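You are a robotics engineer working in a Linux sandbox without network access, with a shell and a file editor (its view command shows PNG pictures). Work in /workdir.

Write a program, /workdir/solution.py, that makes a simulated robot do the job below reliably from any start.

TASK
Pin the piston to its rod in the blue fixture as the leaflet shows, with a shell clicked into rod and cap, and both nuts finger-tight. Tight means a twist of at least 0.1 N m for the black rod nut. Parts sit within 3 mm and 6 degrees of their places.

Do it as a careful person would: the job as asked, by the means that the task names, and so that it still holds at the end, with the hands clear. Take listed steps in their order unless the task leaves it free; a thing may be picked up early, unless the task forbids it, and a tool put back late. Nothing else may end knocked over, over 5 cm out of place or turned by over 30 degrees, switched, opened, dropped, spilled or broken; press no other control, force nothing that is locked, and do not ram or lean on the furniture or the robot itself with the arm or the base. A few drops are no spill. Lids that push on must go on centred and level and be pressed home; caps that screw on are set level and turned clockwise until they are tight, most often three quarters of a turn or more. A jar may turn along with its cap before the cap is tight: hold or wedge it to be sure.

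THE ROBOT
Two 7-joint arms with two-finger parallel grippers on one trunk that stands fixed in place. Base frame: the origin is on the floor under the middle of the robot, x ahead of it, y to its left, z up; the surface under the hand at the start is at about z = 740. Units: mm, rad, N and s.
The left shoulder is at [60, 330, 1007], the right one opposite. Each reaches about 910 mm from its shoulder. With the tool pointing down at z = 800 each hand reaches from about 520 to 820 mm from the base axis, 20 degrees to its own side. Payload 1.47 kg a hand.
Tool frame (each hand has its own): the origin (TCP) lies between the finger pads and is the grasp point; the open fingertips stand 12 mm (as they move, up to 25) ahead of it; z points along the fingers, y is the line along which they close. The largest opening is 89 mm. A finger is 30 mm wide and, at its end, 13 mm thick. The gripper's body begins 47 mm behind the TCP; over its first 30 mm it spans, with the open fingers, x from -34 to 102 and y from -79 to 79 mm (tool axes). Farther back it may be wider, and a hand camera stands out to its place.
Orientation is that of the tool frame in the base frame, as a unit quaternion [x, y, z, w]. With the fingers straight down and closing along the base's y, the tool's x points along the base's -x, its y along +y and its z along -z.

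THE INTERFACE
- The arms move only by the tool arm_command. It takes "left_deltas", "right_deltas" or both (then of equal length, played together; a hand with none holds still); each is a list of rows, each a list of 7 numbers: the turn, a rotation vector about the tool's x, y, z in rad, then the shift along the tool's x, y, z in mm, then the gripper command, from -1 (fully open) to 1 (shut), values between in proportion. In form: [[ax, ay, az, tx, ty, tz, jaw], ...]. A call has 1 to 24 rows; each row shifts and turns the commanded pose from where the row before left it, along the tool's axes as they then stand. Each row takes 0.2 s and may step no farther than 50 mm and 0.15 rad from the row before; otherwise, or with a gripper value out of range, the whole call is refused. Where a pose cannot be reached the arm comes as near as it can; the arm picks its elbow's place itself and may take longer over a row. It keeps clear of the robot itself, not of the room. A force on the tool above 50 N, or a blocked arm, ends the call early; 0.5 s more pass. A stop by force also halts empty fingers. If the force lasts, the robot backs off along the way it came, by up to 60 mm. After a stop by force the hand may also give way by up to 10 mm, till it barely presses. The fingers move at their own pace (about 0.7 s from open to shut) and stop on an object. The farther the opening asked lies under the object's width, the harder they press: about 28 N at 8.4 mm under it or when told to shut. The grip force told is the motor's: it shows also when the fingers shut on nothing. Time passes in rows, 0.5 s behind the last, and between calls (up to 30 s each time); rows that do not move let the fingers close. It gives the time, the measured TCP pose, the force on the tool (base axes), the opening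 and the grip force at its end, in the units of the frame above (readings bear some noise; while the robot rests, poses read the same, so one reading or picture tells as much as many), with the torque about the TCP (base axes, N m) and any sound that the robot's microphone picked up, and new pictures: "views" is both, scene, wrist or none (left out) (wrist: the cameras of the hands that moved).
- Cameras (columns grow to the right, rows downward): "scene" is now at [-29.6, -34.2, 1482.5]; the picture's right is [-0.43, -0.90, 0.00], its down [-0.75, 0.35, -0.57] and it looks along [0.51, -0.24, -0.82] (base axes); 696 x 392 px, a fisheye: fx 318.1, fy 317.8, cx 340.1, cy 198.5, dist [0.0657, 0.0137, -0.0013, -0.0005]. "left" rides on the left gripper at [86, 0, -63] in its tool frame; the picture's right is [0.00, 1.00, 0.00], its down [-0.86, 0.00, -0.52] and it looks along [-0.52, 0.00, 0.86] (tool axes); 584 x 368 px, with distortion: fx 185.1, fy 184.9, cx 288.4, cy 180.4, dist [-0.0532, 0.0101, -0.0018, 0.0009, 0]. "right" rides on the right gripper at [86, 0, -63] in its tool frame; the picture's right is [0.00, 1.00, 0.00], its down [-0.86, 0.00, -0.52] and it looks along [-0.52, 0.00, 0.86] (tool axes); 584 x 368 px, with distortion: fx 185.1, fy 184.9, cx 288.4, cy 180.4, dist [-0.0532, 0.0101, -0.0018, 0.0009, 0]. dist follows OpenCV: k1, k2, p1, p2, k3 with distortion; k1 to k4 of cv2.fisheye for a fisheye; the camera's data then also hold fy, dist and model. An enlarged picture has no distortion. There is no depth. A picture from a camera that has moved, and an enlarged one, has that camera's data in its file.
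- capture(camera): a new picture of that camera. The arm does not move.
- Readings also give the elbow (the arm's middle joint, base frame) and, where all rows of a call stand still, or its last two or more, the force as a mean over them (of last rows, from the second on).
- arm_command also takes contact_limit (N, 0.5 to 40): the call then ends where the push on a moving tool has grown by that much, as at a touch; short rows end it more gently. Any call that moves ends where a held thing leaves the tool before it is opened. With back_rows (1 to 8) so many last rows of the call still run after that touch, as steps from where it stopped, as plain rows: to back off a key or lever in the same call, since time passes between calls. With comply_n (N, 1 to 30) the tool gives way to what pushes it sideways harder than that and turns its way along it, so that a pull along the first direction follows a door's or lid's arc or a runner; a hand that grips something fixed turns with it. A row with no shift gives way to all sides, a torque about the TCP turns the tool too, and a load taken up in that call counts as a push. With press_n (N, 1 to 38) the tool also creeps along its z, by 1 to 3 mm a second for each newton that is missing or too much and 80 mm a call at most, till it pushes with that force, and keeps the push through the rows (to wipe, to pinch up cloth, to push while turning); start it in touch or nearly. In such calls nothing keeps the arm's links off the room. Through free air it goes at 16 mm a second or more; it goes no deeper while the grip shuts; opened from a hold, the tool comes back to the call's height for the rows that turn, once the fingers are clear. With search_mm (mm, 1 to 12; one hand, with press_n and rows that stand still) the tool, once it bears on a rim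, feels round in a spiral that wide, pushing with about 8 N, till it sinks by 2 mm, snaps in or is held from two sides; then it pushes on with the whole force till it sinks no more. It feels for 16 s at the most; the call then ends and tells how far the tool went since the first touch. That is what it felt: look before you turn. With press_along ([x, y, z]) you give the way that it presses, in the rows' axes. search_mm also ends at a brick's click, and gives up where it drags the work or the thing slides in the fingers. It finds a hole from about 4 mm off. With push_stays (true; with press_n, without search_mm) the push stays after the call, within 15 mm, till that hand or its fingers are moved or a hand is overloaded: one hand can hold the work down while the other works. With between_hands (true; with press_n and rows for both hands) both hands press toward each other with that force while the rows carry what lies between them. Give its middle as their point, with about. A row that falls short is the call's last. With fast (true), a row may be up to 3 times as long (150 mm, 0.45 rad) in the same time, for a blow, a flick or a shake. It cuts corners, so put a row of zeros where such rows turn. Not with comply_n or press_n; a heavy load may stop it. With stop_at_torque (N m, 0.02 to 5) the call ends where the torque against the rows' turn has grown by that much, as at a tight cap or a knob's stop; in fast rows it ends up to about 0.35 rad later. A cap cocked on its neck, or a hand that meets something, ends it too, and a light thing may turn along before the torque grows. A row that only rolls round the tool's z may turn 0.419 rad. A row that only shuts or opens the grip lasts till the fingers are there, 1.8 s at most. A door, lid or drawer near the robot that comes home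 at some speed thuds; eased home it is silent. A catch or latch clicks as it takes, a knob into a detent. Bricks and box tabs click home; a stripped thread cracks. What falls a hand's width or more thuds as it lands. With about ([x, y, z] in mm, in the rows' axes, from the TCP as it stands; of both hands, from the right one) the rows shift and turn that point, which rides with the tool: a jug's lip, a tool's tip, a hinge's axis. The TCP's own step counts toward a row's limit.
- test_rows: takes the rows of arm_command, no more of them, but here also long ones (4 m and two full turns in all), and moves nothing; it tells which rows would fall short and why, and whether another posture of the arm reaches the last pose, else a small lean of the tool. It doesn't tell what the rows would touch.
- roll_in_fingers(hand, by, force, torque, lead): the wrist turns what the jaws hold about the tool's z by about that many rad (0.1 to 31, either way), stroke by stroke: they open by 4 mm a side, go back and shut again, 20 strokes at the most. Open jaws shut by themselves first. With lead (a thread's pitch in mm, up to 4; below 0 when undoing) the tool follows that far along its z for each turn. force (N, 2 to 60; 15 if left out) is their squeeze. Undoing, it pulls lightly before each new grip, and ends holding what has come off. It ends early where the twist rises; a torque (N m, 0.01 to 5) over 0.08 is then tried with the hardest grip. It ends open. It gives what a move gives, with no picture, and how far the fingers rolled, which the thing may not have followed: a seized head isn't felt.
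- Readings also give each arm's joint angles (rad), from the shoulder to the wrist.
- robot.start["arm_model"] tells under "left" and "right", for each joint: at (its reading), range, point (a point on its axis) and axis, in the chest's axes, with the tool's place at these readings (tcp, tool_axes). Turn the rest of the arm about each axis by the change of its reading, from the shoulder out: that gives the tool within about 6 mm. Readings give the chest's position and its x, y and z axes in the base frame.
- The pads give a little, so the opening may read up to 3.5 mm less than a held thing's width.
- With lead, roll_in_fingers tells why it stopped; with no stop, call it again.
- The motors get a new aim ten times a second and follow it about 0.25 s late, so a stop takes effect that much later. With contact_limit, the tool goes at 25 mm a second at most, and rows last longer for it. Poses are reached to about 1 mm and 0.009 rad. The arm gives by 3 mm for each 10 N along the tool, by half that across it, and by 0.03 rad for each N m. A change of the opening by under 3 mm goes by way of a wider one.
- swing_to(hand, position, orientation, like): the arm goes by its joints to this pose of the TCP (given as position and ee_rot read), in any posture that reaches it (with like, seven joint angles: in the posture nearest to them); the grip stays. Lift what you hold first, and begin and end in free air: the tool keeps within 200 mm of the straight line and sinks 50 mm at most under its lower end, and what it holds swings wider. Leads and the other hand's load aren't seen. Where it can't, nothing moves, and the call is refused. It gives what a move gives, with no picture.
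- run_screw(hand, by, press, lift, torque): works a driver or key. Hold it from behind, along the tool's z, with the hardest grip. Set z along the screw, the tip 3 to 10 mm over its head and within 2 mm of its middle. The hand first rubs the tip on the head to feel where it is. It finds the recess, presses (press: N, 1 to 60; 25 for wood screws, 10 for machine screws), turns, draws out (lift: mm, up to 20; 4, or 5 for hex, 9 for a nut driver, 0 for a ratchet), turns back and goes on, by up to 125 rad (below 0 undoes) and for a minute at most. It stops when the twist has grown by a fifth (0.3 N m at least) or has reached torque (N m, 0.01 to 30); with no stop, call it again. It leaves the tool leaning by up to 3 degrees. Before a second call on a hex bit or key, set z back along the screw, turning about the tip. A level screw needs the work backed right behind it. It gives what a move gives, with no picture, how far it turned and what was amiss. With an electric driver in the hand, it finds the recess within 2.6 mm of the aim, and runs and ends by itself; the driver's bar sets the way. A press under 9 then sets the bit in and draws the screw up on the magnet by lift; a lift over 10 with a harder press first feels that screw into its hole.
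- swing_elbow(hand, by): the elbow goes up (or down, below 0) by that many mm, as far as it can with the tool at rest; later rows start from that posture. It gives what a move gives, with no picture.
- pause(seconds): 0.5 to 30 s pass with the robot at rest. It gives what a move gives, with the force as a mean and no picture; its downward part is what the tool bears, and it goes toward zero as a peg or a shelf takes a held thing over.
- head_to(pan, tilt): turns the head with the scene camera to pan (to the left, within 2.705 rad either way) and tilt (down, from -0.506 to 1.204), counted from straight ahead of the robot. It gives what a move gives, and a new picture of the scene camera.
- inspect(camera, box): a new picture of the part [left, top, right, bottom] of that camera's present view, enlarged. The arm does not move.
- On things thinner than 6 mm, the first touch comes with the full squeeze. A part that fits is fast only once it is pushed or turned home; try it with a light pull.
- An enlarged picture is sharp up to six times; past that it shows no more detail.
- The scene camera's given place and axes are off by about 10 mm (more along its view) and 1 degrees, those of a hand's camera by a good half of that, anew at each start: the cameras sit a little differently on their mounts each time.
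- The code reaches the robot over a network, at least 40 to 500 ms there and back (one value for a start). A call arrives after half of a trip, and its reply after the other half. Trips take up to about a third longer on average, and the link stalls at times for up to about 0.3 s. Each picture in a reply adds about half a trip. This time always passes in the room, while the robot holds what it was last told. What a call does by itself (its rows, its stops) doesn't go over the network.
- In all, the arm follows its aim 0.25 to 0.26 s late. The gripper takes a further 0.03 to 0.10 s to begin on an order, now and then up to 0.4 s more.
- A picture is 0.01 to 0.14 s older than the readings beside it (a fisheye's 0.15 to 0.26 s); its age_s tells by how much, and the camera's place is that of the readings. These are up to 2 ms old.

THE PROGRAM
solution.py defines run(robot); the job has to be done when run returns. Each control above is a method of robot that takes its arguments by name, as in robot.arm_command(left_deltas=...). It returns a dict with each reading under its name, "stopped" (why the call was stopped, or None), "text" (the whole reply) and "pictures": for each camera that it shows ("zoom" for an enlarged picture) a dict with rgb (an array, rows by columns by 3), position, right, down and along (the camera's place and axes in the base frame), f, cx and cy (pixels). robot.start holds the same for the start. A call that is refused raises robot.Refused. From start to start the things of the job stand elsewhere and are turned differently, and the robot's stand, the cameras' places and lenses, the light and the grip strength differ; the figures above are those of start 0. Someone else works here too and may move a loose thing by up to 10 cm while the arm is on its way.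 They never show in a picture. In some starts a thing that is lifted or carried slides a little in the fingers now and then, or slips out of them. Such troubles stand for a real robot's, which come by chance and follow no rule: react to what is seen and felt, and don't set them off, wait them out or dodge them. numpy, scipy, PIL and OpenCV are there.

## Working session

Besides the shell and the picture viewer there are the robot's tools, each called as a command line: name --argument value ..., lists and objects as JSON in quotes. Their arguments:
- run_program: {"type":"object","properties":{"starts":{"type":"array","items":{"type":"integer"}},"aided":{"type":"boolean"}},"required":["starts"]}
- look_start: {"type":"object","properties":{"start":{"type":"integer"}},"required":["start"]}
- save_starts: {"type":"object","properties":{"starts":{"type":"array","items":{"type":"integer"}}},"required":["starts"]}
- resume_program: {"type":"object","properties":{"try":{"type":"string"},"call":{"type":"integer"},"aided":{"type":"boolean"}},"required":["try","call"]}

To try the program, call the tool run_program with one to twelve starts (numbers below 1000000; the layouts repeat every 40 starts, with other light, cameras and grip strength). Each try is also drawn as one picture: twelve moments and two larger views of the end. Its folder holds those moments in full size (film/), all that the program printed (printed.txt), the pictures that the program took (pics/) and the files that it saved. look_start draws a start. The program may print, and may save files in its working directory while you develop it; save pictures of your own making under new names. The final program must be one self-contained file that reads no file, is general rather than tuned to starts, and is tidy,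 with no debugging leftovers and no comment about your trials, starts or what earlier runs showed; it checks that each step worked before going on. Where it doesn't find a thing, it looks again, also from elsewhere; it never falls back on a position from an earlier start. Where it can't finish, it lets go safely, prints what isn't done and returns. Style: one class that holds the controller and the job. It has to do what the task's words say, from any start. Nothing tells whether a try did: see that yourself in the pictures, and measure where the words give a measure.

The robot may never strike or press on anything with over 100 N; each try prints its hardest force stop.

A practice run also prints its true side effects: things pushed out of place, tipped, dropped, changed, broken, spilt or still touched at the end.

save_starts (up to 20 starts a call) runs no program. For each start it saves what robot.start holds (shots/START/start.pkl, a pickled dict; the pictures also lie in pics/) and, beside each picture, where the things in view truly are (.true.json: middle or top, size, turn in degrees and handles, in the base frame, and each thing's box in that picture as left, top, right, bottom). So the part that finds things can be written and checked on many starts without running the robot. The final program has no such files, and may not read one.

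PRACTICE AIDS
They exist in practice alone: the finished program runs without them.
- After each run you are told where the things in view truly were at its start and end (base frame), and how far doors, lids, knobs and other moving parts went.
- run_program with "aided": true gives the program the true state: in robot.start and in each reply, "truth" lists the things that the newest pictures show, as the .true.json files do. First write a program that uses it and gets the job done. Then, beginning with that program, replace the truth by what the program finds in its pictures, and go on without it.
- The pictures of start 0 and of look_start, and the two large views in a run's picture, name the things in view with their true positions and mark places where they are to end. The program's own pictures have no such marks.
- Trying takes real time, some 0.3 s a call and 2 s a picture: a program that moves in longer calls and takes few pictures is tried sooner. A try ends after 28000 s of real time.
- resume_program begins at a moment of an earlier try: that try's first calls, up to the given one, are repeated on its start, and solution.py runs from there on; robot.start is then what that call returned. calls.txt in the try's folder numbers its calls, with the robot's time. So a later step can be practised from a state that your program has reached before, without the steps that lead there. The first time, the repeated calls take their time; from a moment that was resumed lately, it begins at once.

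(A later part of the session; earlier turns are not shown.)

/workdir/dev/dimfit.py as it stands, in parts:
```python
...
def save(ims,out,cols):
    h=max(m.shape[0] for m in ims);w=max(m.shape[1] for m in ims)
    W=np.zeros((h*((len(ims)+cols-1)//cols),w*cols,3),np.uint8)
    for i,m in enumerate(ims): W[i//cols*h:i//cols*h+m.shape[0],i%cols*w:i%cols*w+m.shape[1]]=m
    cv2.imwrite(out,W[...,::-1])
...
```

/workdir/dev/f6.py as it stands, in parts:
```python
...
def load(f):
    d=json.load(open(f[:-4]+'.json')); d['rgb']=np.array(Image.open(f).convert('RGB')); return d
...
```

```bash
cd /workdir && cat dev/models.py dev/dimfit.py dev/k1.py dev/k2.py; cat lay.py
```

```text
from geo import *
FIX=dict(px0=-38,px1=75,py=58,pz=3,rx=-56,ry=41,ux0=45,ux1=61,uy=38,uz=131,ay0=25,az0=121,ax0=-16,l0=10.5,l1=16,lz=143,lc=3,lh=6,ly0=24.5,ly1=38.5,bx=29,by=11,bz0=36,bz1=56,
         r0=-31,r1=34,ri=36.5,ro=44,rz=12,rk=-10,rt=40,ty=32,tz0=79,tz1=95)
def fixture(p):
    g=type('P',(),p)
    lug=prism([(g.l0,g.uz),(g.l1,g.uz),(g.l1,g.lz),(g.l0+g.lc,g.lz),(g.l0,g.lz-g.lh)],1,g.ly0,g.ly1)
    side=[box(g.ax0,g.ux0,g.ay0,g.uy,g.az0,g.uz),*mirrored([lug],0),
          prism([(g.r0,g.rt),(g.rk,g.ri),(g.r1,g.ri),(g.r1,g.ro),(g.r0,g.ro)],2,g.pz,g.rz)]
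    return mirrored(side,1)+[box(g.px0,g.px1,-g.py,g.py,0,g.pz),prism([(g.rx,0),(g.px0,0),(g.px0,g.pz)],1,-g.ry,g.ry),
        box(g.ux0,g.ux1,-g.uy,g.uy,g.pz,g.uz),box(g.bx,g.ux0,-g.by,g.by,g.bz0,g.bz1),box(g.ux0-.1,g.ux0,-g.ty,g.ty,g.tz0,g.tz1)]
SHELL=dict(ro=21.5,ri=19.5,w=8.5,a=1.)
def shell(p):
    g=type('P',(),p); return [tube(g.ri,g.ro,-g.w,g.w,0,arc=(180+g.a,360-g.a),n=20)]
def saddle(r,half,w,deep,inner):
    """block with half bore; sections swept along the bore"""
    rings=[]
    for a in np.linspace(0,np.pi,17):
        y,z=r*np.cos(a),-r*np.sin(a); rings.append([(-w,y,z),(w,y,z),(w,y,-deep),(-w,y,-deep)])
    return loft(rings)
CAP=dict(r=21.5,L=40,w=10,hb=26,ht=29,yb=21.5,hy=31,hr=4.5)
def ring_mark(r,y,z,n=16):
    return rod_of([(r,z-.05),(r,z+.05)],2,(0,y),n)
def cap(p):
    g=type('P',(),p)
    a=np.linspace(0,np.pi,17)
    top=[(g.L,0),(g.r+.01,0)]+[(g.r*np.cos(t),-g.r*np.sin(t)) for t in a[1:-1]]+[(-g.r-.01,0),(-g.L,0)]
    rings=[]
    for i,(y,z) in enumerate(top):
        d=-g.hb if i in(0,1,len(top)-2,len(top)-1) else -g.ht
        rings.append([(-g.w,y,z),(g.w,y,z),(g.w,y,d),(-g.w,y,d)])
    return [loft(rings)]+mirrored([ring_mark(g.hr,g.hy,0),ring_mark(g.hr,g.hy,-g.hb)],1)
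ROD=dict(r=21.5,R=28,L=40,w=10,hb=17,sy=31,sr=3.8,sl=42,d=120,er=13,ei=9.2,ew=10,s0=13,s1=9,sw=7)
def conrod(p):
    g=type('P',(),p)
    yb=np.sqrt(g.R**2-g.hb**2); a0=np.arcsin(g.hb/g.R)
    pairs=[((g.r,0),(g.L,0)),((g.r*np.cos(a0/3),-g.r*np.sin(a0/3)),(g.L,-g.hb)),((g.r*np.cos(a0*2/3),-g.r*np.sin(a0*2/3)),((g.L+yb)/2,-g.hb))]
    pairs+=[((g.r*np.cos(t),-g.r*np.sin(t)),(g.R*np.cos(t),-g.R*np.sin(t))) for t in np.linspace(a0,np.pi/2,6)]
    pairs+=[((-a[0],a[1]),(-b[0],b[1])) for a,b in pairs[-2::-1]]
    big=loft([[(-g.w,*a),(g.w,*a),(g.w,*b),(-g.w,*b)] for a,b in pairs])
    return [big,tube(g.ei,g.er,-g.ew,g.ew,0,(0,-g.d),n=20),prism([(-g.s0,-23),(g.s0,-23),(g.s1,-g.d+6),(-g.s1,-g.d+6)],0,-g.sw,g.sw),
            *mirrored([rod_of([(g.sr,0),(g.sr,g.sl-1),(g.sr-1,g.sl)],2,(0,g.sy),12)],1)]
PIS=dict(R=36,h=14,Rs=36,ri=32.5,H=50,a=43,b0=11,b1=31,br=14,bi=9.3,bz=31,w0=20,w1=24,wz=44,ci=30,cz=8)
def piston(p):
    g=type('P',(),p)
    crown=lathe([(0.1,0),(g.R,0),(g.R,g.h),(g.ci,g.h),(g.ci,g.cz),(0.1,g.cz)],2,n=36)
    web=mirrored([box(g.w0,g.w1,11,26,g.cz,g.wz)],1)
    return [crown,*mirrored([tube(g.ri,g.Rs,g.h,g.H,2,arc=(90-g.a,90+g.a),n=10)],1),*mirrored([tube(g.bi,g.br,g.b0,g.b1,0,(0,g.bz),n=24),*web],0)]
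PIN=dict(r=9,l=28,c=1.2,ri=5.5)
def pin(p):
    g=type('P',(),p); return [lathe([(g.ri,-g.l),(g.r-g.c,-g.l),(g.r,-g.l+g.c),(g.r,g.l-g.c),(g.r-g.c,g.l),(g.ri,g.l)],0,n=24)]
HOLD=dict(x0=-6,x1=18,by=26,bz=4,y=10,z=24,vz=14)
def holder(p):
    g=type('P',(),p); return [box(g.x0,g.x1,-g.by,g.by,0,g.bz),*mirrored([prism([(0,g.bz),(g.y,g.bz),(g.y,g.z),(0,g.vz)],0,g.x0,g.x1)],1)]
NUT=dict(fr=8.5,fh=1.8,r=7.5,h=11,ri=4.3)
def nut(p):
    g=type('P',(),p); return [rod_of([(g.fr,0),(g.fr,g.fh)],2,n=20),rod_of([(g.r,g.fh),(g.r,g.h)],2,n=6),ring_mark(g.ri,0,g.h)]
FIN=dict(w=15,t0=1.3,t1=6.5,c=2,ln=42,bw=8.5,bt=13,bb=8,pi=.7,dz=0,dg=0,dx=0)
def fingers(p,gap,tip):
    g=type('P',(),p); h=gap/2+g.dg; z=tip+g.dz
    def plate(w,z1,z0,c,y0,y1): return prism([(g.dx-w,z0),(g.dx+w,z0),(g.dx+w,z1-c),(g.dx+w-c,z1),(g.dx-w+c,z1),(g.dx-w,z1-c)],1,h+y0,h+y1)
    return mirrored([plate(g.w,z,z-g.ln,g.c,g.t0,g.t1),plate(g.w-g.pi,z-g.pi,z-g.ln+g.pi,g.c,0,g.t0),plate(g.bw,z-g.bb,z-g.ln,4,g.t1,g.bt)],1)
import sys,pickle; sys.path.insert(0,'/workdir/dev')
from geo import *
from scipy.optimize import least_squares
np.set_printoptions(precision=2,suppress=True,linewidth=170)
def samples(sh,T,v,step,occ=()):
    eye=app(inv(T),v.T[:3,3]); E,t,sil=sh.outline(eye,step)
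    P=sh.V[E[:,0]]*(1-t[:,None])+sh.V[E[:,1]]*t[:,None]
    vis=~sh.hides(eye,P)
    for s2,T2 in occ:
        M=inv(T2)@T; vis&=~s2.hides(app(M,eye),app(M,P))
    E,t,P=E[vis],t[vis],P[vis]
    D=sh.V[E[:,1]]-sh.V[E[:,0]]; D/=np.linalg.norm(D,axis=1)[:,None]
    return E,t,app(T,P),D@T[:3,:3].T
def draw(v,sh,T,scale=1,step=1.0,occ=(),im=None,gain=1):
    if im is None: im=cv2.resize(np.clip(v.rgb*float(gain),0,255).astype(np.uint8),None,fx=scale,fy=scale,interpolation=cv2.INTER_CUBIC)
    E,t,P,D=samples(sh,T,v,step,occ)
    for u in np.round((v.px(P)+.5)*scale-.5).astype(int):
        if 0<=u[0]<im.shape[1] and 0<=u[1]<im.shape[0]: im[u[1],u[0]]=(0,255,0)
    return im
def save(ims,out,cols):
    h=max(m.shape[0] for m in ims);w=max(m.shape[1] for m in ims)
    W=np.zeros((h*((len(ims)+cols-1)//cols),w*cols,3),np.uint8)
    for i,m in enumerate(ims): W[i//cols*h:i//cols*h+m.shape[0],i%cols*w:i%cols*w+m.shape[1]]=m
    cv2.imwrite(out,W[...,::-1])
def bundle(views,build,par,free,T,dofs,he=np.zeros(6),fit_he=True,per_view=None,reaches=(10,6,4,3,3),step=2.,dv=None,occ=None):
    """per_view=(mm,rad) prior for each view's own pose"""
    par=dict(par); he=np.array(he,float); nv=len(views); dv=np.zeros((nv,6)) if dv is None else dv.copy(); p0=dict(par)
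    for reach in reaches:
        sh=Shape(build(par)); M=[]
        for v,d in zip(views,dv):
            v.T=v.given@twist(he)@twist(d)
            E,t,P,D=samples(sh,T,v,step,occ(v) if occ else ()); q,n,ok,ins,g=v.match(P,D,reach)
            M.append((E[ok],t[ok],q[ok],n[ok],np.sqrt(np.minimum(g[ok],.06)/.06)))
        x0=np.r_[[par[k] for k in free],np.zeros(len(dofs)),he if fit_he else [],dv.ravel() if per_view else []]
        cache={}
        def un(x):
            p=dict(par,**dict(zip(free,x))); i=len(free); w=np.zeros(6); w[dofs]=x[i:i+len(dofs)]; i+=len(dofs)
            h=x[i:i+6] if fit_he else he; i+=6*fit_he
            return p,T@twist(w),h,(x[i:].reshape(-1,6) if per_view else dv)
        def res(x,split=False):
            p,TT,h,d=un(x); key=tuple(x[:len(free)])
            if key not in cache: cache[key]=np.concatenate([V for V,F in build(p)])
            V=app(TT,cache[key]); out=[]
            for v,dd,(E,t,q,n,w) in zip(views,d,M):
                v.T=v.given@twist(h)@twist(dd)
                out.append(((v.px(V[E[:,0]]*(1-t[:,None])+V[E[:,1]]*t[:,None])-q)*n).sum(1)*w)
            if split: return out
            pri=[np.array([(p[k]-p0[k])*.05 for k in free])]
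            if per_view: pri.append((d/np.repeat(per_view,3)).ravel()*1.)
            return np.concatenate(out),np.concatenate(pri)
        x=x0
        for it in range(4):
            r,pr=res(x); w=1/np.sqrt(1+(r/(reach/5))**2); J=[]
            for i in range(len(x)):
                y=x.copy(); y[i]+=1e-4; r2,pr2=res(y); J.append(np.r_[(r2-r)*w,pr2-pr]/1e-4)
            x=x-np.linalg.lstsq(np.array(J).T,np.r_[r*w,pr],rcond=None)[0]
        out=res(x,True); par,T,he,dv=un(x)
        print(reach,'med',np.array([np.median(abs(o)) for o in out]),sum(map(len,out)))
    return par,T,he,dv
def showp(par): print('dict('+', '.join(f'{k}={v:.2f}' for k,v in par.items())+')')
def showT(T): print('T',T[:3,3],np.degrees(Rot.from_matrix(T[:3,:3]).as_euler('ZYX')))
import pickle,sys; sys.path.insert(0,'dev')
from kin import *
np.set_printoptions(precision=2,suppress=True,linewidth=170)
L=pickle.load(open('runs/006_start0/log.pkl','rb')); d=pickle.load(open('shots/0/start.pkl','rb')); arm=Arm(d,'right')
def sim(q,p,R,W):
    p0,R0,_,_=arm.fk(q); rv=Rot.from_matrix(R0.T@R).as_rotvec(); n=30
    for i in range(1,n+1):
        pp=p0+(p-p0)*i/n; RR=R0@Rot.from_rotvec(rv*i/n).as_matrix()
        for k in range(2):
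            x,Q,P,A=arm.fk(q); e=np.r_[(pp-x)/300,Rot.from_matrix(RR@Q.T).as_rotvec()]; J=np.r_[np.cross(A,x-P).T/300,A.T]
            q=q+W@J.T@np.linalg.solve(J@W@J.T+1e-6*np.eye(6),e)
    return q
q=np.array([0.251,-0.229,0.063,2.044,0.016,1.33,0.307])
for l in L:
    s=sim(q,l['cp'],l['cR'],np.eye(7)); q=np.array(l['q']); print(q,s-q,arm.fk(q)[2][3],arm.fk(s)[2][3])
import pickle,sys; sys.path.insert(0,'dev')
from kin import *
np.set_printoptions(precision=2,suppress=True,linewidth=170)
d=pickle.load(open('shots/0/start.pkl','rb')); arm=Arm(d,'right'); rad=np.radians
def tool(psi,tilt=0): return Rot.from_euler('ZY',[psi,-tilt],degrees=True).as_matrix()@np.diag([1.,-1,-1])
rng=np.random.default_rng(0)
def best(p,R,wall):
    out=[]
    for k in range(25):
        q,e=arm.ik(p,R,rng.uniform([-1.8,-1,-1.8,1,-2,-1,-3],[1.8,1,1.8,2.8,2,2,3]),None,40)
        if e>1: continue
        x,Q,P,A=arm.fk(q); m=np.minimum(q-arm.lim[:,0],arm.lim[:,1]-q).min()
        if P[3][1]<wall+150 or P[3][2]<1050: continue
        out.append((m,q,P[3],P[5]))
    return max(out,key=lambda o:o[0]) if out else None
for name,off,psi,t in [('piston t55',(0,0,35),0,55),('piston 180',(-5,0,45),180,-30),('rod t68',(-10,0,85),0,68),('rod t68 up',(-70,0,125),0,68),('rod 180',(-10,0,85),180,-45),('pin 180',(-60,0,48),180,-22),('pin t50',(-70,0,45),0,50)]:
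    for F in [(549,-271),(549,-371),(699,-271)]:
        print(name,F,best(np.array([*F,740.])+off,tool(psi,t),F[1]-250))
import json,pickle
for s in range(40):
    T={}
    for c in ['left','right','scene']:
        for t in json.load(open(f'shots/{s}/pics/000_{c}.true.json'))['things']:
            T[(t['name'],tuple(t['centre']))]=t
    d=pickle.load(open(f'shots/{s}/start.pkl','rb'))
    print(s,'L',d['left_position'],'R',d['right_position'],d['head pan, tilt'],d['chest position'])
    print('    ',' | '.join(f"{t['name'].split()[-1]} {t['centre'][0]:.0f},{t['centre'][1]:.0f},{t['centre'][2]:.0f} y{t['yaw']:.0f}" for k,t in sorted(T.items()) if 'plug' not in t['name']))
```

```bash
cd /workdir && python3 lay.py | cut -c1-420; cat shots/0/pics/000_scene.true.json | head -60; ls runs/005_start0/pics runs/007_start17/pics | head -150
```

```text
0 L [387.4, -57.7, 1058.1] R [310.7, -343.1, 1072.1] [-0.442, 0.97] [0.1, 0.2, 1006.9]
     shell 316,-109,750 y-90 | shell 361,-74,750 y-72 | nut 293,-183,745 y-175 | nut 488,-158,745 y-92 | rod 494,-71,750 y-96 | piston 338,-302,765 y-79 | pin 410,-371,767 y-90 | cap 378,-176,754 y71
1 L [388.6, -47.2, 1088.2] R [335.6, -415.4, 1125.8] [-0.559, 1.002] [0.2, 0.1, 1007.2]
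     shell 333,-150,750 y-102 | shell 346,-76,750 y-122 | nut 333,-430,745 y-74 | nut 486,-186,745 y41 | rod 484,-70,750 y-76 | piston 396,-254,765 y171 | pin 410,-371,767 y-90 | cap 617,-192,754 y164
2 L [318.0, -40.4, 1152.0] R [263.1, -380.8, 1112.9] [-0.028, 0.834] [0.1, 0.1, 1007.0]
     shell 372,-105,750 y-91 | shell 392,-321,750 y-92 | nut 355,-480,745 y67 | nut 446,-80,745 y-129 | rod 594,-173,750 y-100 | piston 503,-314,765 y179 | pin 460,-421,767 y-90 | cap 424,-170,754 y101
3 L [318.5, -36.1, 1142.9] R [406.7, -455.1, 1048.3] [-0.637, 0.986] [0.0, -0.1, 1007.0]
     shell 380,-156,750 y-108 | shell 381,-273,750 y-95 | nut 330,-258,745 y-8 | nut 371,-393,745 y122 | rod 572,-133,750 y-118 | piston 457,-323,765 y52 | pin 460,-422,767 y-90 | cap 441,-211,754 y-98
4 L [462.6, -9.5, 1050.9] R [333.4, -416.9, 1148.3] [-0.888, 0.89] [0.1, 0.1, 1007.2]
     chart 777,197,953 y-90 | shell 342,-102,750 y-73 | shell 362,-166,750 y-100 | nut 348,-230,745 y108 | nut 418,-246,745 y-45 | rod 541,-144,750 y-87 | piston 299,-342,765 y-149 | leaflet 774,-251,953 y-90 | pin 410,-372,767 y-90 | cap 472,-47,754 y-169
5 L [391.5, -9.1, 1113.2] R [369.7, -415.6, 1152.0] [-0.316, 0.956] [0.1, -0.1, 1007.2]
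     shell 293,-82,750 y-95 | shell 335,-217,750 y-73 | nut 413,-41,745 y-41 | nut 564,-393,745 y30 | rod 543,-102,750 y-97 | piston 413,-285,765 y-169 | pin 410,-372,767 y-90 | cap 397,-157,754 y-115
6 L [391.6, 0.9, 1126.5] R [332.4, -364.4, 1152.2] [-0.367, 0.857] [-0.2, -0.0, 1007.0]
     shell 415,-302,750 y-58 | shell 497,-146,750 y-115 | nut 427,-434,745 y50 | nut 440,-361,745 y125 | rod 677,-97,750 y-72 | piston 554,-239,765 y45 | pin 510,-371,767 y-90 | cap 496,-64,754 y-117
7 L [319.4, -27.3, 1152.1] R [394.9, -415.3, 1078.0] [-0.757, 0.963] [0.0, 0.0, 1006.9]
     shell 429,-207,750 y-114 | shell 433,-32,750 y-92 | nut 447,-130,745 y94 | nut 565,-343,745 y-159 | rod 624,-89,750 y-69 | piston 412,-385,765 y167 | pin 510,-372,767 y-90 | cap 514,-240,754 y127
8 L [462.1, -26.8, 1083.1] R [325.7, -454.5, 1131.7] [-0.665, 0.908] [0.0, -0.1, 1007.0]
     chart 827,147,953 y-90 | shell 358,-118,750 y-119 | shell 386,-229,750 y-90 | nut 451,-124,745 y23 | nut 475,-491,745 y-99 | rod 615,-126,750 y-70 | piston 469,-302,765 y-167 | pin 460,-422,767 y-90 | cap 513,-227,754 y3
9 L [388.5, -48.8, 1055.3] R [407.9, -428.2, 1147.6] [-0.36, 1.122] [-0.2, 0.0, 1007.1]
     shell 407,-231,750 y-95 | shell 435,-95,750 y-83 | nut 496,-115,745 y-52 | nut 604,-83,745 y-164 | rod 680,-186,750 y-83 | piston 528,-307,765 y115 | pin 510,-421,767 y-90 | cap 418,-428,754 y121
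10 L [390.9, -23.4, 1115.7] R [356.5, -415.1, 1108.2] [-0.372, 0.848] [0.1, -0.2, 1007.0]
     shell 450,-109,750 y-89 | shell 478,-299,750 y-70 | nut 497,-373,745 y146 | nut 670,-361,745 y89 | rod 727,-109,750 y-88 | piston 527,-210,765 y86 | pin 560,-372,767 y-90 | cap 519,-113,754 y-73
11 L [384.3, -75.7, 1060.0] R [331.5, -437.9, 1133.5] [-0.262, 0.878] [-0.0, -0.0, 1007.0]
     shell 379,-208,750 y-88 | shell 414,-211,750 y-85 | nut 440,-259,745 y-97 | nut 647,-497,745 y-83 | rod 628,-206,750 y-90 | piston 477,-362,765 y173 | pin 510,-472,767 y-90 | cap 629,-110,754 y-38
12 L [462.8, -11.8, 1106.3] R [388.0, -407.4, 1146.4] [-0.874, 0.92] [0.1, -0.1, 1007.0]
     chart 777,197,953 y-90 | shell 296,-44,750 y-96 | shell 377,-283,750 y-127 | nut 360,-141,745 y9 | nut 406,-209,745 y-49 | rod 565,-141,750 y-90 | piston 427,-462,765 y67 | leaflet 779,-245,953 y-90 | pin 410,-372,767 y-90 | cap 389,-50,754 y170
13 L [462.5, -15.8, 1054.4] R [372.7, -415.1, 1152.2] [-0.244, 0.808] [-0.0, 0.1, 1006.9]
     chart 777,197,953 y-90 | shell 320,-84,750 y-83 | shell 339,-161,750 y-116 | nut 335,-353,745 y176 | nut 397,-167,745 y-88 | rod 553,-89,750 y-105 | piston 425,-266,765 y-95 | leaflet 780,-266,953 y-91 | pin 410,-372,767 y-90 | cap 413,-84,754 y112
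14 L [385.7, -67.3, 1080.1] R [353.9, -529.2, 1134.5] [-0.56, 0.885] [0.1, 0.1, 1006.9]
     shell 389,-252,750 y-80 | shell 487,-415,750 y-58 | nut 409,-171,745 y-166 | nut 524,-365,745 y20 | rod 551,-266,750 y-67 | piston 597,-605,765 y80 | pin 460,-522,767 y-90 | cap 436,-414,754 y86
15 L [318.3, -37.0, 1151.9] R [304.0, -431.2, 1114.6] [-0.346, 0.888] [0.0, 0.0, 1007.0]
     shell 411,-321,750 y-114 | shell 468,-194,750 y-87 | nut 405,-267,745 y-7 | nut 591,-537,745 y8 | rod 599,-224,750 y-119 | piston 511,-373,765 y116 | pin 510,-472,767 y-90 | cap 431,-501,754 y-58
16 L [389.4, -41.8, 1098.5] R [250.8, -388.9, 1129.8] [-0.325, 1.042] [0.1, 0.1, 1006.9]
     shell 298,-306,750 y-118 | shell 378,-69,750 y-101 | nut 316,-191,745 y128 | nut 488,-413,745 y66 | rod 520,-93,750 y-69 | piston 315,-410,765 y-108 | pin 410,-371,767 y-90 | cap 411,-258,754 y-124
17 L [391.2, -17.7, 1139.4] R [369.1, -385.9, 1079.3] [-0.323, 0.874] [0.1, -0.0, 1006.9]
     shell 424,-107,750 y-70 | shell 432,-169,750 y-81 | nut 547,-417,745 y151 | nut 699,-384,745 y110 | rod 594,-97,750 y-88 | piston 512,-259,765 y-168 | pin 510,-371,767 y-90 | cap 412,-269,754 y-109
18 L [462.1, -23.1, 1051.5] R [372.3, -354.7, 1101.2] [-0.241, 1.005] [-0.0, -0.1, 1007.1]
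     shell 397,-99,750 y-74 | shell 470,-162,750 y-106 | nut 569,-211,745 y-1 | nut 630,-8,745 y98 | rod 651,-114,750 y-75 | piston 512,-283,765 y159 | pin 510,-372,767 y-90 | cap 654,-388,754 y29
19 L [318.5, -35.2, 1152.1] R [360.2, -417.2, 1120.0] [-0.51, 0.906] [0.2, -0.1, 1006.9]
     shell 386,-274,750 y-98 | shell 499,-226,750 y-89 | nut 380,-197,745 y-33 | nut 581,-306,745 y-45 | rod 633,-177,750 y-78 | piston 408,-509,765 y-120 | pin 510,-472,767 y-90 | cap 473,-145,754 y-148
20 L [462.8, -7.9, 1095.1] R [361.0, -331.5, 1120.5] [-0.454, 1.038] [-0.1, 0.2, 1006.9]
     shell 391,-45,750 y-72 | shell 416,-193,750 y-58 | nut 665,20,745 y-175 | nut 715,-197,745 y82 | rod 677,-77,750 y-107 | piston 507,-236,765 y-75 | pin 510,-372,767 y-90 | cap 455,-103,754 y-109
21 L [385.6, -68.2, 1076.4] R [350.1, -403.2, 1132.9] [-0.372, 0.939] [0.0, -0.1, 1006.9]
     shell 293,-262,750 y-113 | shell 350,-204,750 y-79 | nut 305,-122,745 y-23 | nut 479,-388,745 y-91 | rod 493,-102,750 y-88 | piston 397,-296,765 y39 | pin 410,-371,767 y-90 | cap 471,-182,754 y-178
22 L [390.3, -34.2, 1099.5] R [401.5, -405.7, 1116.4] [-0.18, 1.025] [0.0, -0.0, 1006.9]
     shell 325,-164,750 y-90 | shell 376,-157,750 y-80 | nut 363,-393,745 y144 | nut 613,-197,745 y112 | rod 504,-114,750 y-100 | piston 438,-270,765 y36 | pin 460,-372,767 y-90 | cap 577,2,754 y35
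23 L [390.1, -33.1, 1068.6] R [269.6, -376.3, 1054.9] [-0.435, 0.855] [-0.1, -0.1, 1007.1]
     shell 397,-92,750 y-96 | shell 445,-273,750 y-85 | nut 386,-417,745 y-157 | nut 413,-152,745 y-150 | rod 648,-169,750 y-88 | piston 445,-485,765 y-92 | pin 510,-422,767 y-90 | cap 498,-221,754 y111
24 L [388.9, -46.2, 1048.6] R [283.5, -365.9, 1130.9] [-0.379, 1.164] [0.0, -0.0, 1007.1]
     shell 317,-51,750 y-106 | shell 422,-319,750 y-61 | nut 451,-212,745 y-110 | nut 625,-136,745 y-72 | rod 496,-76,750 y-94 | piston 325,-389,765 y175 | pin 410,-371,767 y-90 | cap 370,-201,754 y-125
25 L [390.1, -35.5, 1068.1] R [312.4, -403.5, 1048.6] [-0.335, 0.881] [0.0, 0.1, 1007.1]
     shell 418,-91,750 y-83 | shell 478,-108,750 y-63 | nut 473,-165,745 y-64 | nut 634,-403,745 y-15 | rod 629,-169,750 y-92 | piston 468,-294,765 y-51 | pin 510,-372,767 y-90 | cap 643,-19,754 y148
26 L [462.8, -10.6, 1078.0] R [375.9, -396.6, 1139.4] [-0.372, 1.009] [-0.1, 0.0, 1007.1]
     shell 435,-163,750 y-120 | shell 492,-62,750 y-90 | nut 521,-111,745 y46 | nut 564,-401,745 y-115 | rod 652,-72,750 y-76 | piston 487,-266,765 y160 | pin 510,-372,767 y-90 | cap 450,-52,754 y-84
27 L [391.5, -3.9, 1135.7] R [290.1, -360.6, 1108.8] [-0.023, 1.023] [-0.1, -0.2, 1007.2]
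     shell 381,-135,750 y-101 | shell 421,-65,750 y-95 | nut 441,-381,745 y-74 | nut 543,-448,745 y17 | rod 581,-80,750 y-109 | piston 521,-247,765 y-96 | pin 510,-371,767 y-90 | cap 715,-413,754 y-24
28 L [391.6, 4.2, 1142.9] R [393.3, -330.4, 1112.3] [-0.454, 0.998] [-0.0, 0.0, 1006.9]
     shell 410,-153,750 y-116 | shell 538,-42,750 y-94 | nut 539,-94,745 y59 | nut 584,-439,745 y100 | rod 671,-83,750 y-107 | piston 539,-215,765 y146 | pin 510,-372,767 y-90 | cap 417,-333,754 y-16
29 L [389.3, -41.2, 1070.6] R [323.6, -425.1, 1135.5] [-0.677, 0.962] [0.0, 0.0, 1007.0]
     shell 403,-199,750 y-77 | shell 412,-114,750 y-83 | nut 466,-215,745 y-59 | nut 626,-462,745 y-65 | rod 663,-202,750 y-110 | piston 521,-329,765 y-174 | pin 510,-422,767 y-90 | cap 492,-144,754 y30
30 L [317.8, -40.8, 1152.1] R [380.4, -544.9, 1107.9] [-0.527, 0.904] [-0.0, -0.0, 1007.1]
     shell 330,-256,750 y-98 | shell 360,-439,750 y-120 | nut 349,-181,745 y65 | nut 685,-338,745 y77 | rod 488,-251,750 y-63 | piston 368,-567,765 y-17 | pin 460,-522,767 y-90 | cap 419,-408,754 y64
31 L [462.0, -24.9, 1082.2] R [319.2, -428.1, 1138.2] [-0.346, 0.859] [-0.1, -0.2, 1007.1]
     shell 428,-119,750 y-120 | shell 524,-273,750 y-65 | nut 377,-129,745 y-65 | nut 567,-459,745 y-87 | rod 657,-209,750 y-91 | piston 483,-196,765 y-176 | pin 510,-422,767 y-90 | cap 667,-108,754 y156
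32 L [387.4, -55.7, 1063.9] R [303.0, -428.3, 1080.5] [-0.969, 0.787] [-0.0, -0.0, 1006.9]
     chart 777,97,953 y-90 | shell 294,-205,750 y-109 | shell 348,-188,750 y-76 | nut 321,-529,745 y-142 | nut 381,-247,745 y-114 | rod 532,-188,750 y-73 | piston 400,-367,765 y-125 | pin 410,-472,767 y-90 | cap 418,-539,754 y-7
33 L [462.7, -12.2, 1059.6] R [323.8, -444.8, 1135.0] [-0.642, 0.934] [-0.1, 0.0, 1006.9]
     chart 827,147,953 y-90 | shell 345,-207,750 y-104 | shell 468,-79,750 y-62 | nut 364,-266,745 y139 | nut 516,-449,745 y-8 | rod 492,-164,750 y-86 | piston 445,-322,765 y-98 | pin 460,-422,767 y-90 | cap 372,-450,754 y-113
34 L [457.6, -68.7, 1045.5] R [377.8, -509.1, 1069.8] [-0.272, 1.009] [-0.2, 0.2, 1007.2]
     shell 417,-200,750 y-98 | shell 470,-226,750 y-81 | nut 405,-296,745 y-73 | nut 507,-176,745 y45 | rod 661,-244,750 y-72 | piston 414,-393,765 y47 | pin 510,-471,767 y-90 | cap 650,-145,754 y-11
35 L [462.7, -15.4, 1105.5] R [440.9, -417.4, 1045.9] [-0.454, 0.908] [0.2, 0.1, 1007.0]
     shell 488,-300,750 y-116 | shell 498,-93,750 y-113 | nut 427,-196,745 y-72 | nut 584,-383,745 y-86 | rod 635,-107,750 y-91 | piston 564,-214,766 y-111 | pin 510,-371,767 y-90 | cap 587,-31,754 y-1
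36 L [319.0, -28.6, 1142.0] R [359.6, -348.3, 1151.8] [-0.122, 0.843] [-0.0, -0.1, 1007.0]
     shell 495,-174,750 y-81 | shell 547,-135,750 y-104 | nut 615,-320,745 y151 | rod 692,-105,750 y-112 | piston 514,-272,765 y37 | pin 560,-372,767 y-90 | cap 524,-51,754 y79
37 L [391.2, 17.0, 1135.3] R [377.7, -377.5, 1106.1] [-0.286, 0.857] [-0.2, -0.1, 1007.1]
     shell 410,-152,750 y-86 | shell 515,-44,750 y-85 | nut 692,-406,745 y-81 | nut 709,-80,745 y-3 | rod 645,-157,750 y-96 | piston 485,-283,765 y-103 | pin 510,-372,767 y-90 | cap 497,-161,754 y58
38 L [391.4, -19.1, 1148.7] R [274.1, -373.1, 1121.9] [-0.688, 0.885] [-0.1, 0.1, 1007.1]
     shell 453,-111,750 y-96 | shell 530,-303,750 y-115 | nut 468,-266,745 y161 | nut 479,-329,745 y166 | rod 662,-100,750 y-109 | piston 461,-433,765 y84 | pin 560,-372,767 y-90 | cap 452,-16,754 y-176
39 L [462.2, -23.9, 1078.1] R [341.7, -410.5, 1142.1] [-0.682, 0.93] [0.0, -0.1, 1006.9]
     chart 827,147,953 y-90 | shell 369,-170,750 y-83 | shell 397,-95,750 y-73 | nut 399,-360,745 y65 | nut 581,-464,745 y54 | rod 557,-134,750 y-79 | piston 468,-268,765 y-21 | pin 460,-421,767 y-90 | cap 342,-321,754 y115
{"time_s": 0.0, "things": [{"name": "piston", "centre": [338.0, -302.0, 765.0], "size": [72.0, 72.0, 50.0], "yaw": -79.0, "tilt": 0, "foot_top_z": [740.0, 790.0]}, {"name": "connecting rod", "centre": [494.0, -71.0, 750.0], "size": [80.0, 20.0, 177.0], "yaw": -96.0, "tilt": 90, "foot_top_z": [740.0, 760.0], "box": [251, 168, 280, 222]}, {"name": "piston pin", "centre": [410.0, -371.0, 767.0], "size": [18.0, 18.0, 56.0], "yaw": -90.0, "tilt": 90, "foot_top_z": [758.0, 776.0]}, {"name": "rod cap", "centre": [378.0, -176.0, 754.0], "size": [80.0, 20.0, 29.0], "yaw": 71.0, "tilt": 0, "foot_top_z": [740.0, 769.0], "box": [303, 207, 320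, 220]}, {"name": "bearing shell", "centre": [361.0, -74.0, 750.0], "size": [43.0, 17.0, 21.0], "yaw": -72.0, "tilt": 0, "foot_top_z": [740.0, 761.0], "box": [277, 224, 294, 239]}, {"name": "bearing shell", "centre": [316.0, -109.0, 750.0], "size": [43.0, 17.0, 21.0], "yaw": -90.0, "tilt": 0, "foot_top_z": [740.0, 761.0], "box": [295, 234, 313, 248]}, {"name": "black rod nut", "centre": [293.0, -183.0, 745.0], "size": [17.0, 17.0, 11.0], "yaw": -175.0, "tilt": 0, "foot_top_z": [740.0, 751.0]}, {"name": "black rod nut", "centre": [488.0, -158.0, 745.0], "size": [17.0, 17.0, 11.0], "yaw": -92.0, "tilt": 0, "foot_top_z": [740.0, 751.0]}, {"name": "air line plug", "centre": [380.0, 28.0, 746.0], "size": [13.0, 15.0, 38.0], "yaw": 90.0, "tilt": 90, "foot_top_z": [740.0, 753.0], "box": [240, 238, 254, 247]}, {"name": "air line plug", "centre": [420.0, 28.0, 746.0], "size": [13.0, 15.0, 38.0], "yaw": 90.0, "tilt": 90, "foot_top_z": [740.0, 753.0], "box": [235, 226, 250, 235]}, {"name": "air line plug", "centre": [340.0, 28.0, 746.0], "size": [13.0, 15.0, 38.0], "yaw": 90.0, "tilt": 90, "foot_top_z": [740.0, 753.0], "box": [244, 251, 259, 259]}, {"name": "air line plug", "centre": [460.0, 28.0, 746.0], "size": [13.0, 15.0, 38.0], "yaw": 90.0, "tilt": 90, "foot_top_z": [740.0, 753.0], "box": [231, 214, 246, 222]}, {"name": "air line plug", "centre": [300.0, 28.0, 746.0], "size": [13.0, 15.0, 38.0], "yaw": 90.0, "tilt": 90, "foot_top_z": [740.0, 753.0], "box": [248, 264, 263, 273]}]}runs/005_start0/pics:
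000_left.json
000_left.png
000_right.json
000_right.png
000_scene.json
000_scene.png
005_right.json
005_right.png
006_zoom.json
006_zoom.png
007_zoom.json
007_zoom.png
008_zoom.json
008_zoom.png
009_zoom.json
009_zoom.png
010_zoom.json
010_zoom.png
011_zoom.json
011_zoom.png
012_zoom.json
012_zoom.png
013_zoom.json
013_zoom.png
014_zoom.json
014_zoom.png
020_zoom.json
020_zoom.png
025_zoom.json
025_zoom.png
030_zoom.json
030_zoom.png
035_zoom.json
035_zoom.png
040_zoom.json
040_zoom.png
045_zoom.json
045_zoom.png
049_zoom.json
049_zoom.png
054_zoom.json
054_zoom.png
059_zoom.json
059_zoom.png
064_zoom.json
064_zoom.png
068_zoom.json
068_zoom.png
073_zoom.json
073_zoom.png
078_zoom.json
078_zoom.png
083_zoom.json
083_zoom.png
088_zoom.json
088_zoom.png

runs/007_start17/pics:
000_left.json
000_left.png
000_right.json
000_right.png
000_scene.json
000_scene.png
009_zoom.json
009_zoom.png
010_zoom.json
010_zoom.png
013_zoom.json
013_zoom.png
014_zoom.json
014_zoom.png
016_zoom.json
016_zoom.png
017_zoom.json
017_zoom.png
020_zoom.json
020_zoom.png
021_zoom.json
021_zoom.png
023_zoom.json
023_zoom.png
024_zoom.json
024_zoom.png
027_zoom.json
027_zoom.png
028_zoom.json
028_zoom.png
030_zoom.json
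030_zoom.png
033_zoom.json
033_zoom.png
035_zoom.json
035_zoom.png
037_zoom.json
037_zoom.png
040_zoom.json
040_zoom.png
042_zoom.json
042_zoom.png
045_zoom.json
045_zoom.png
047_zoom.json
047_zoom.png
052_zoom.json
052_zoom.png
055_zoom.json
055_zoom.png
057_zoom.json
057_zoom.png
060_zoom.json
060_zoom.png
062_zoom.json
062_zoom.png
065_zoom.json
065_zoom.png
067_zoom.json
067_zoom.png
069_right.json
069_right.png
073_zoom.json
073_zoom.png
076_zoom.json
076_zoom.png
080_zoom.json
080_zoom.png
083_zoom.json
083_zoom.png
087_zoom.json
087_zoom.png
090_zoom.json
090_zoom.png
091_right.json
091_right.png
096_zoom.json
096_zoom.png
099_zoom.json
099_zoom.png
103_zoom.json
103_zoom.png
107_zoom.json
107_zoom.png
110_zoom.json
110_zoom.png
114_zoom.json
114_zoom.png
115_right.json
115_right.png
120_zoom.json
```

View /workdir/start0/pics/000_scene.png

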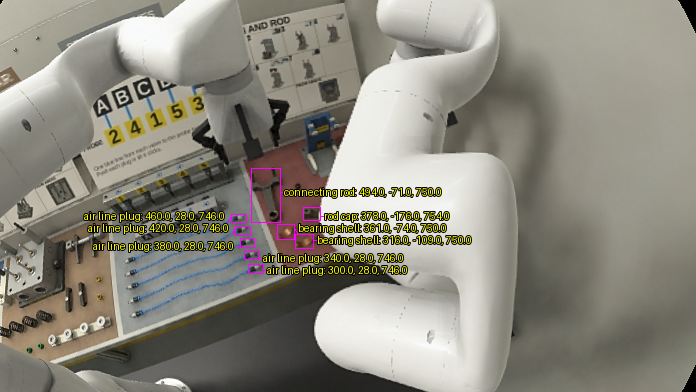

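View /workdir/start0/pics/000_right.png

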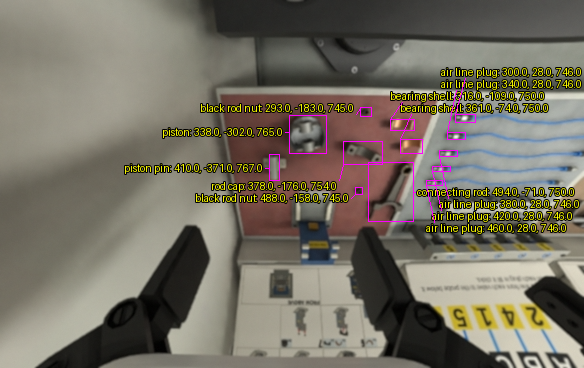

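```bash
cd /workdir && python3 dev/mont.py /tmp/m1.png 3 0 1 runs/005_start0/pics/006_zoom.png runs/005_start0/pics/007_zoom.png runs/005_start0/pics/008_zoom.png runs/005_start0/pics/009_zoom.png runs/005_start0/pics/010_zoom.png runs/005_start0/pics/011_zoom.png runs/005_start0/pics/012_zoom.png runs/005_start0/pics/013_zoom.png runs/005_start0/pics/014_zoom.png; python3 - <<'E'
import pickle
L=pickle.load(open('/workdir/runs/007_start17/log.pkl','rb'))
print([ (i,l['tag']) for i,l in enumerate(L)])
print(L[0].keys())
E
cat dev/e4.py dev/mont.py
```

```text
[(0, 'finger'), (1, 'side'), (2, 'finger'), (3, 'side'), (4, 'finger'), (5, 'side'), (6, 'finger'), (7, 'side'), (8, 'finger'), (9, 'side'), (10, 'finger'), (11, 'side'), (12, 'side'), (13, 'side'), (14, 'side'), (15, 'side'), (16, 'side'), (17, 'side'), (18, 'side'), (19, 'side'), (20, 'fix'), (21, 'fix'), (22, 'fix'), (23, 'fix'), (24, 'fix'), (25, 'fix'), (26, 'fix'), (27, 'wide'), (28, 'piston'), (29, 'piston'), (30, 'piston'), (31, 'piston'), (32, 'piston'), (33, 'piston'), (34, 'wide'), (35, 'piston pin'), (36, 'piston pin'), (37, 'piston pin'), (38, 'piston pin'), (39, 'piston pin'), (40, 'piston pin'), (41, 'wide'), (42, 'rod cap'), (43, 'rod cap'), (44, 'rod cap'), (45, 'rod cap'), (46, 'rod cap'), (47, 'rod cap'), (48, 'wide'), (49, 'bearing shell'), (50, 'bearing shell'), (51, 'bearing shell'), (52, 'bearing shell'), (53, 'bearing shell'), (54, 'bearing shell'), (55, 'wide'), (56, 'connecting rod'), (57, 'connecting rod'), (58, 'connecting rod'), (59, 'connecting rod'), (60, 'connecting rod'), (61, 'connecting rod'), (62, 'wide'), (63, 'black rod nut'), (64, 'black rod nut'), (65, 'black rod nut'), (66, 'black rod nut'), (67, 'black rod nut'), (68, 'black rod nut'), (69, 'wide')]
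dict_keys(['tag', 'pic', 'p', 'R', 'h', 'gap'])
def run(robot):
    b=B(robot); arm={h:Arm(robot.start,h) for h in ['left','right']}; log=[]
    rad=np.radians
    def tool(psi,tilt=0): return Rz(rad(psi))@Ry(-rad(tilt))@np.diag([1.,-1,-1])
    def swing(h,p,R):
        p=np.array(p,float);q,e=arm[h].ik(p,R,[0,0,0,1.5,0,1.5,0],1);print(q,e)
        b.last=robot.swing_to(hand=h,position=p.tolist(),orientation=Rot.from_matrix(R).as_quat().tolist(),like=q.tolist())
    def shot(tag,P,half,h='right'):
        z=zoom_at(b,h,P,half); x,Q=b.pose('right')
        log.append(dict(tag=tag,pic=z,p=x,R=Q,h=h,gap=b.last['right_finger_gap']))
    def truth():
        r=robot.capture(camera='right'); log.append(dict(tag='wide',pic=r['pictures']['right'],truth=r['truth'])); return r['truth']
    b.go('left',[420,250,1080],DOWN)
    b.go('right',[470,-230,1080],DOWN)
    swing('right',[500,-200,1050],tool(0))
    swing('left',[480,150,1080],tool(90,-55))
    b.go('right',[480,-100,1020],tool(0))
    for jaw in [-1,-.5,0,.5,.75,1]:
        b.cmd('right',[[0,0,0,0,0,0,jaw]]*5); print(jaw,b.last['right_finger_gap'],b.last['right_gripper_force'])
        shot('finger',[480,-100,1025],60); shot('side',[480,-100,1050],90,'left')
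    b.go('right',[480,-100,1020],tool(0),-1); shot('side',[480,-100,1130],200,'left')
    b.go('right',[480,-100,1020],tool(90))
    shot('side',[480,-100,1130],200,'left')
    for jaw in [-1,-.5,0,.5,.75,1]:
        b.cmd('right',[[0,0,0,0,0,0,jaw]]*5); shot('side',[480,-100,1050],90,'left')
    b.go('right',[480,-150,1050],tool(0),-1)
    b.go('left',[420,330,1080])
    F=np.array([675,-270,810])
    for p,psi,tilt in [([570,-270,980],0,30),([550,-270,900],0,45),([530,-170,950],-30,55),([660,-120,980],-90,40),([700,-270,1000],0,10),([620,-330,1000],90,0),([580,-300,1000],30,30)]:
        b.go('right',p,tool(psi,tilt)); shot('fix',F,125)
    b.go('right',[500,-230,1050],tool(0,15))
    tr=truth(); print(tr)
    tr=tr['things'] if isinstance(tr,dict) else tr
    done=set()
    for name,half,d in [('piston',55,170),('piston pin',45,160),('rod cap',52,160),('bearing shell',32,150),('connecting rod',110,200),('black rod nut',15,150)]:
        t=[t for t in tr if t['name']==name][0]; P=np.array(t['centre'])
        for psi,tilt in [(0,0),(-75,0),(75,0),(0,31),(-30,-22),(-80,-25)]:
            if name in('piston pin','black rod nut') and psi==-80: psi,tilt=80,-25
            if name in('piston pin','black rod nut') and psi<-20: psi=40
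            R=tool(psi,tilt); C=R@CAMR; dd=d
            while True:
                p=P-dd*C[:,2]-R@CAMP
                if p[2]>835: break
                dd+=5
            if name=='connecting rod': p[2]=max(p[2],900)
            b.go('right',p if psi!=0 or tilt!=0 else [p[0],p[1],950],R)
            b.go('right',p,R); shot(name,P,half)
        truth()
        q,_=b.pose('right'); b.go('right',[q[0],q[1],950],tool(0))
    pickle.dump(log,open('log.pkl','wb'))
import sys
from PIL import Image, ImageDraw
def mont(files,out,cols=3,rot=0,scale=1):
    ims=[Image.open(f).convert('RGB') for f in files]
    ims=[m.rotate(rot).resize((int(m.width*scale),int(m.height*scale)),Image.LANCZOS) for m in ims]
    w=max(m.width for m in ims);h=max(m.height for m in ims)
    W=Image.new('RGB',(w*cols,h*((len(ims)+cols-1)//cols)))
    for i,m in enumerate(ims):
        ImageDraw.Draw(m).text((3,3),'/'.join(files[i].split('/')[-3::2]),fill=(255,255,0))
        W.paste(m,((i%cols)*w,(i//cols)*h))
    W.save(out)
if __name__=='__main__':
    mont(sys.argv[5:],sys.argv[1],int(sys.argv[2]),int(sys.argv[3]),float(sys.argv[4]))
```

View /tmp/m1.png

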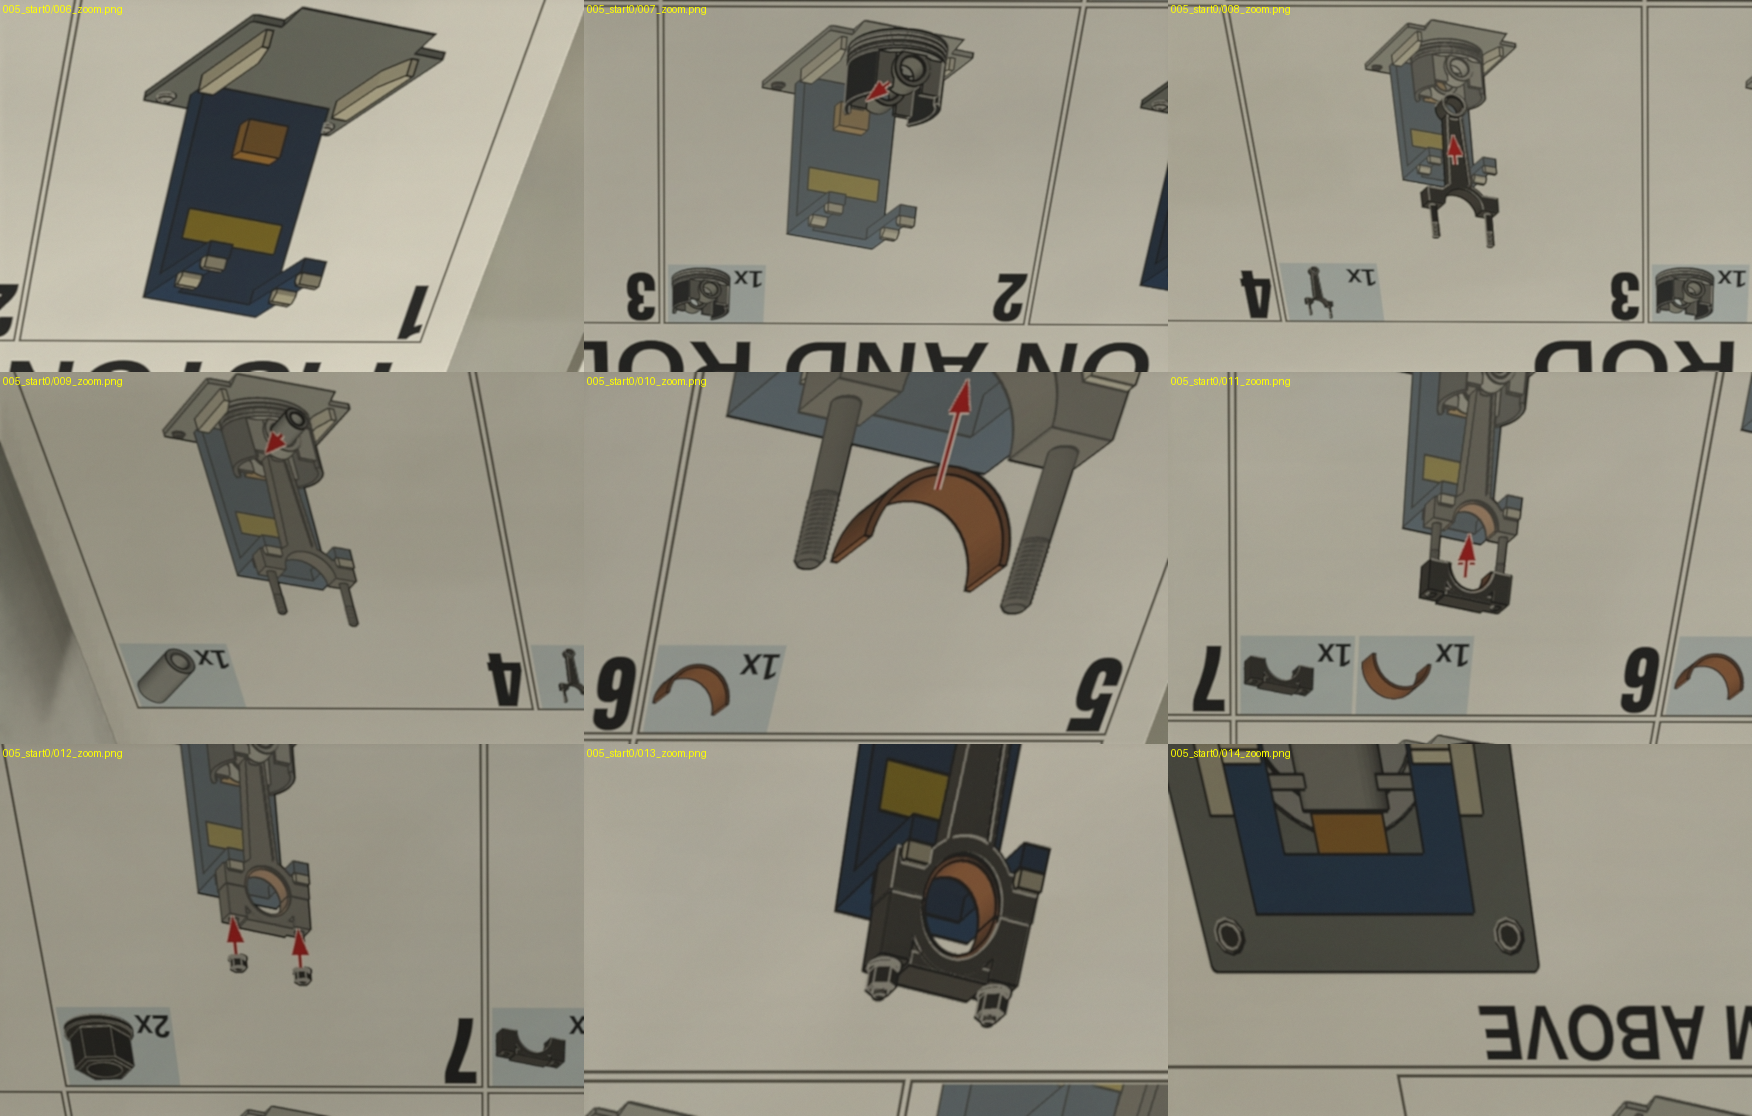

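```bash
cd /workdir && python3 - <<'E'
import pickle,sys
sys.path.insert(0,'dev')
from dimfit import *
L=pickle.load(open('/workdir/runs/007_start17/log.pkl','rb'))
idx=[0,10,20,21,27,28,31,35,38,42,45,49,52,56,59,63]
save([L[i]['pic']['rgb'] for i in idx],'/tmp/m2.png',4)
im=cv2.imread('/tmp/m2.png'); cv2.imwrite('/tmp/m2.png',cv2.resize(im,None,fx=.8,fy=.8,interpolation=cv2.INTER_AREA))
print(pickle.load(open('dev/fix2.pkl','rb')))
E
```

```text
({'px0': np.float64(-40.097042333169604), 'px1': np.float64(74.37076771821994), 'py': np.float64(58.87488800931434), 'pz': np.float64(3.586819829527893), 'rx': np.float64(-59.41019082546856), 'ry': np.float64(40.838564609750904), 'ux0': np.float64(42.09088240342386), 'ux1': np.float64(57.74742779664972), 'uy': np.float64(38.0616796716386), 'uz': np.float64(136.42589438770315), 'ay0': np.float64(24.239896902743688), 'az0': np.float64(127.9265653833894), 'ax0': np.float64(-15.065266309678597), 'l0': np.float64(10.39261867767197), 'l1': np.float64(15.385598085438726), 'lz': np.float64(145.2445284826733), 'lc': 2.5, 'lh': 6, 'ly0': np.float64(24.643490423034518), 'ly1': np.float64(38.321114713891255), 'bx': np.float64(31.75581541881973), 'by': np.float64(12.059599710377439), 'bz0': np.float64(23.88239763081984), 'bz1': np.float64(42.23653429467559), 'r0': np.float64(-34.751594650234054), 'r1': np.float64(32.07168628300891), 'ri': np.float64(36.89580696519699), 'ro': np.float64(46.881764041618815), 'rz': np.float64(12.849629502935167), 'rk': np.float64(-14.72663390083906), 'rt': np.float64(42.470092529118524), 'ty': np.float64(30.60700905548896), 'tz0': np.float64(79.90140286696631), 'tz1': np.float64(100.67271075911694)}, array([[   1.  ,   -0.  ,    0.  ,  547.77],
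       [   0.  ,    1.  ,    0.  , -270.7 ],
       [   0.  ,    0.  ,    1.  ,  736.92],
       [   0.  ,    0.  ,    0.  ,    1.  ]]), array([ 5.72, -1.74, -2.61, -0.  , -0.  , -0.01]), array([[ 0.41, -0.81,  0.43, -0.  ,  0.  , -0.  ],
       [ 0.27,  0.48,  0.3 , -0.  , -0.  , -0.  ],
       [ 0.16,  0.38,  0.89, -0.  , -0.  , -0.  ],
       [-0.75, -0.07,  0.44, -0.  ,  0.  ,  0.  ],
       [-0.08, -0.29, -0.75, -0.  ,  0.  ,  0.  ],
       [ 0.32,  0.6 , -1.26, -0.  ,  0.  , -0.  ],
       [-0.06,  0.24, -0.57,  0.  ,  0.  ,  0.  ],
       [ 0.  , -0.05,  0.43,  0.  ,  0.  ,  0.  ],
       [ 0.17,  0.96, -1.52,  0.01,  0.  ,  0.  ],
       [-0.72, -0.59,  0.22,  0.  , -0.  , -0.  ],
       [-0.89,  0.53,  0.35,  0.  , -0.  , -0.  ],
       [ 0.82, -0.3 ,  0.37, -0.  , -0.  , -0.  ],
       [ 0.35, -1.08,  0.66, -0.  , -0.  , -0.  ]]))
```

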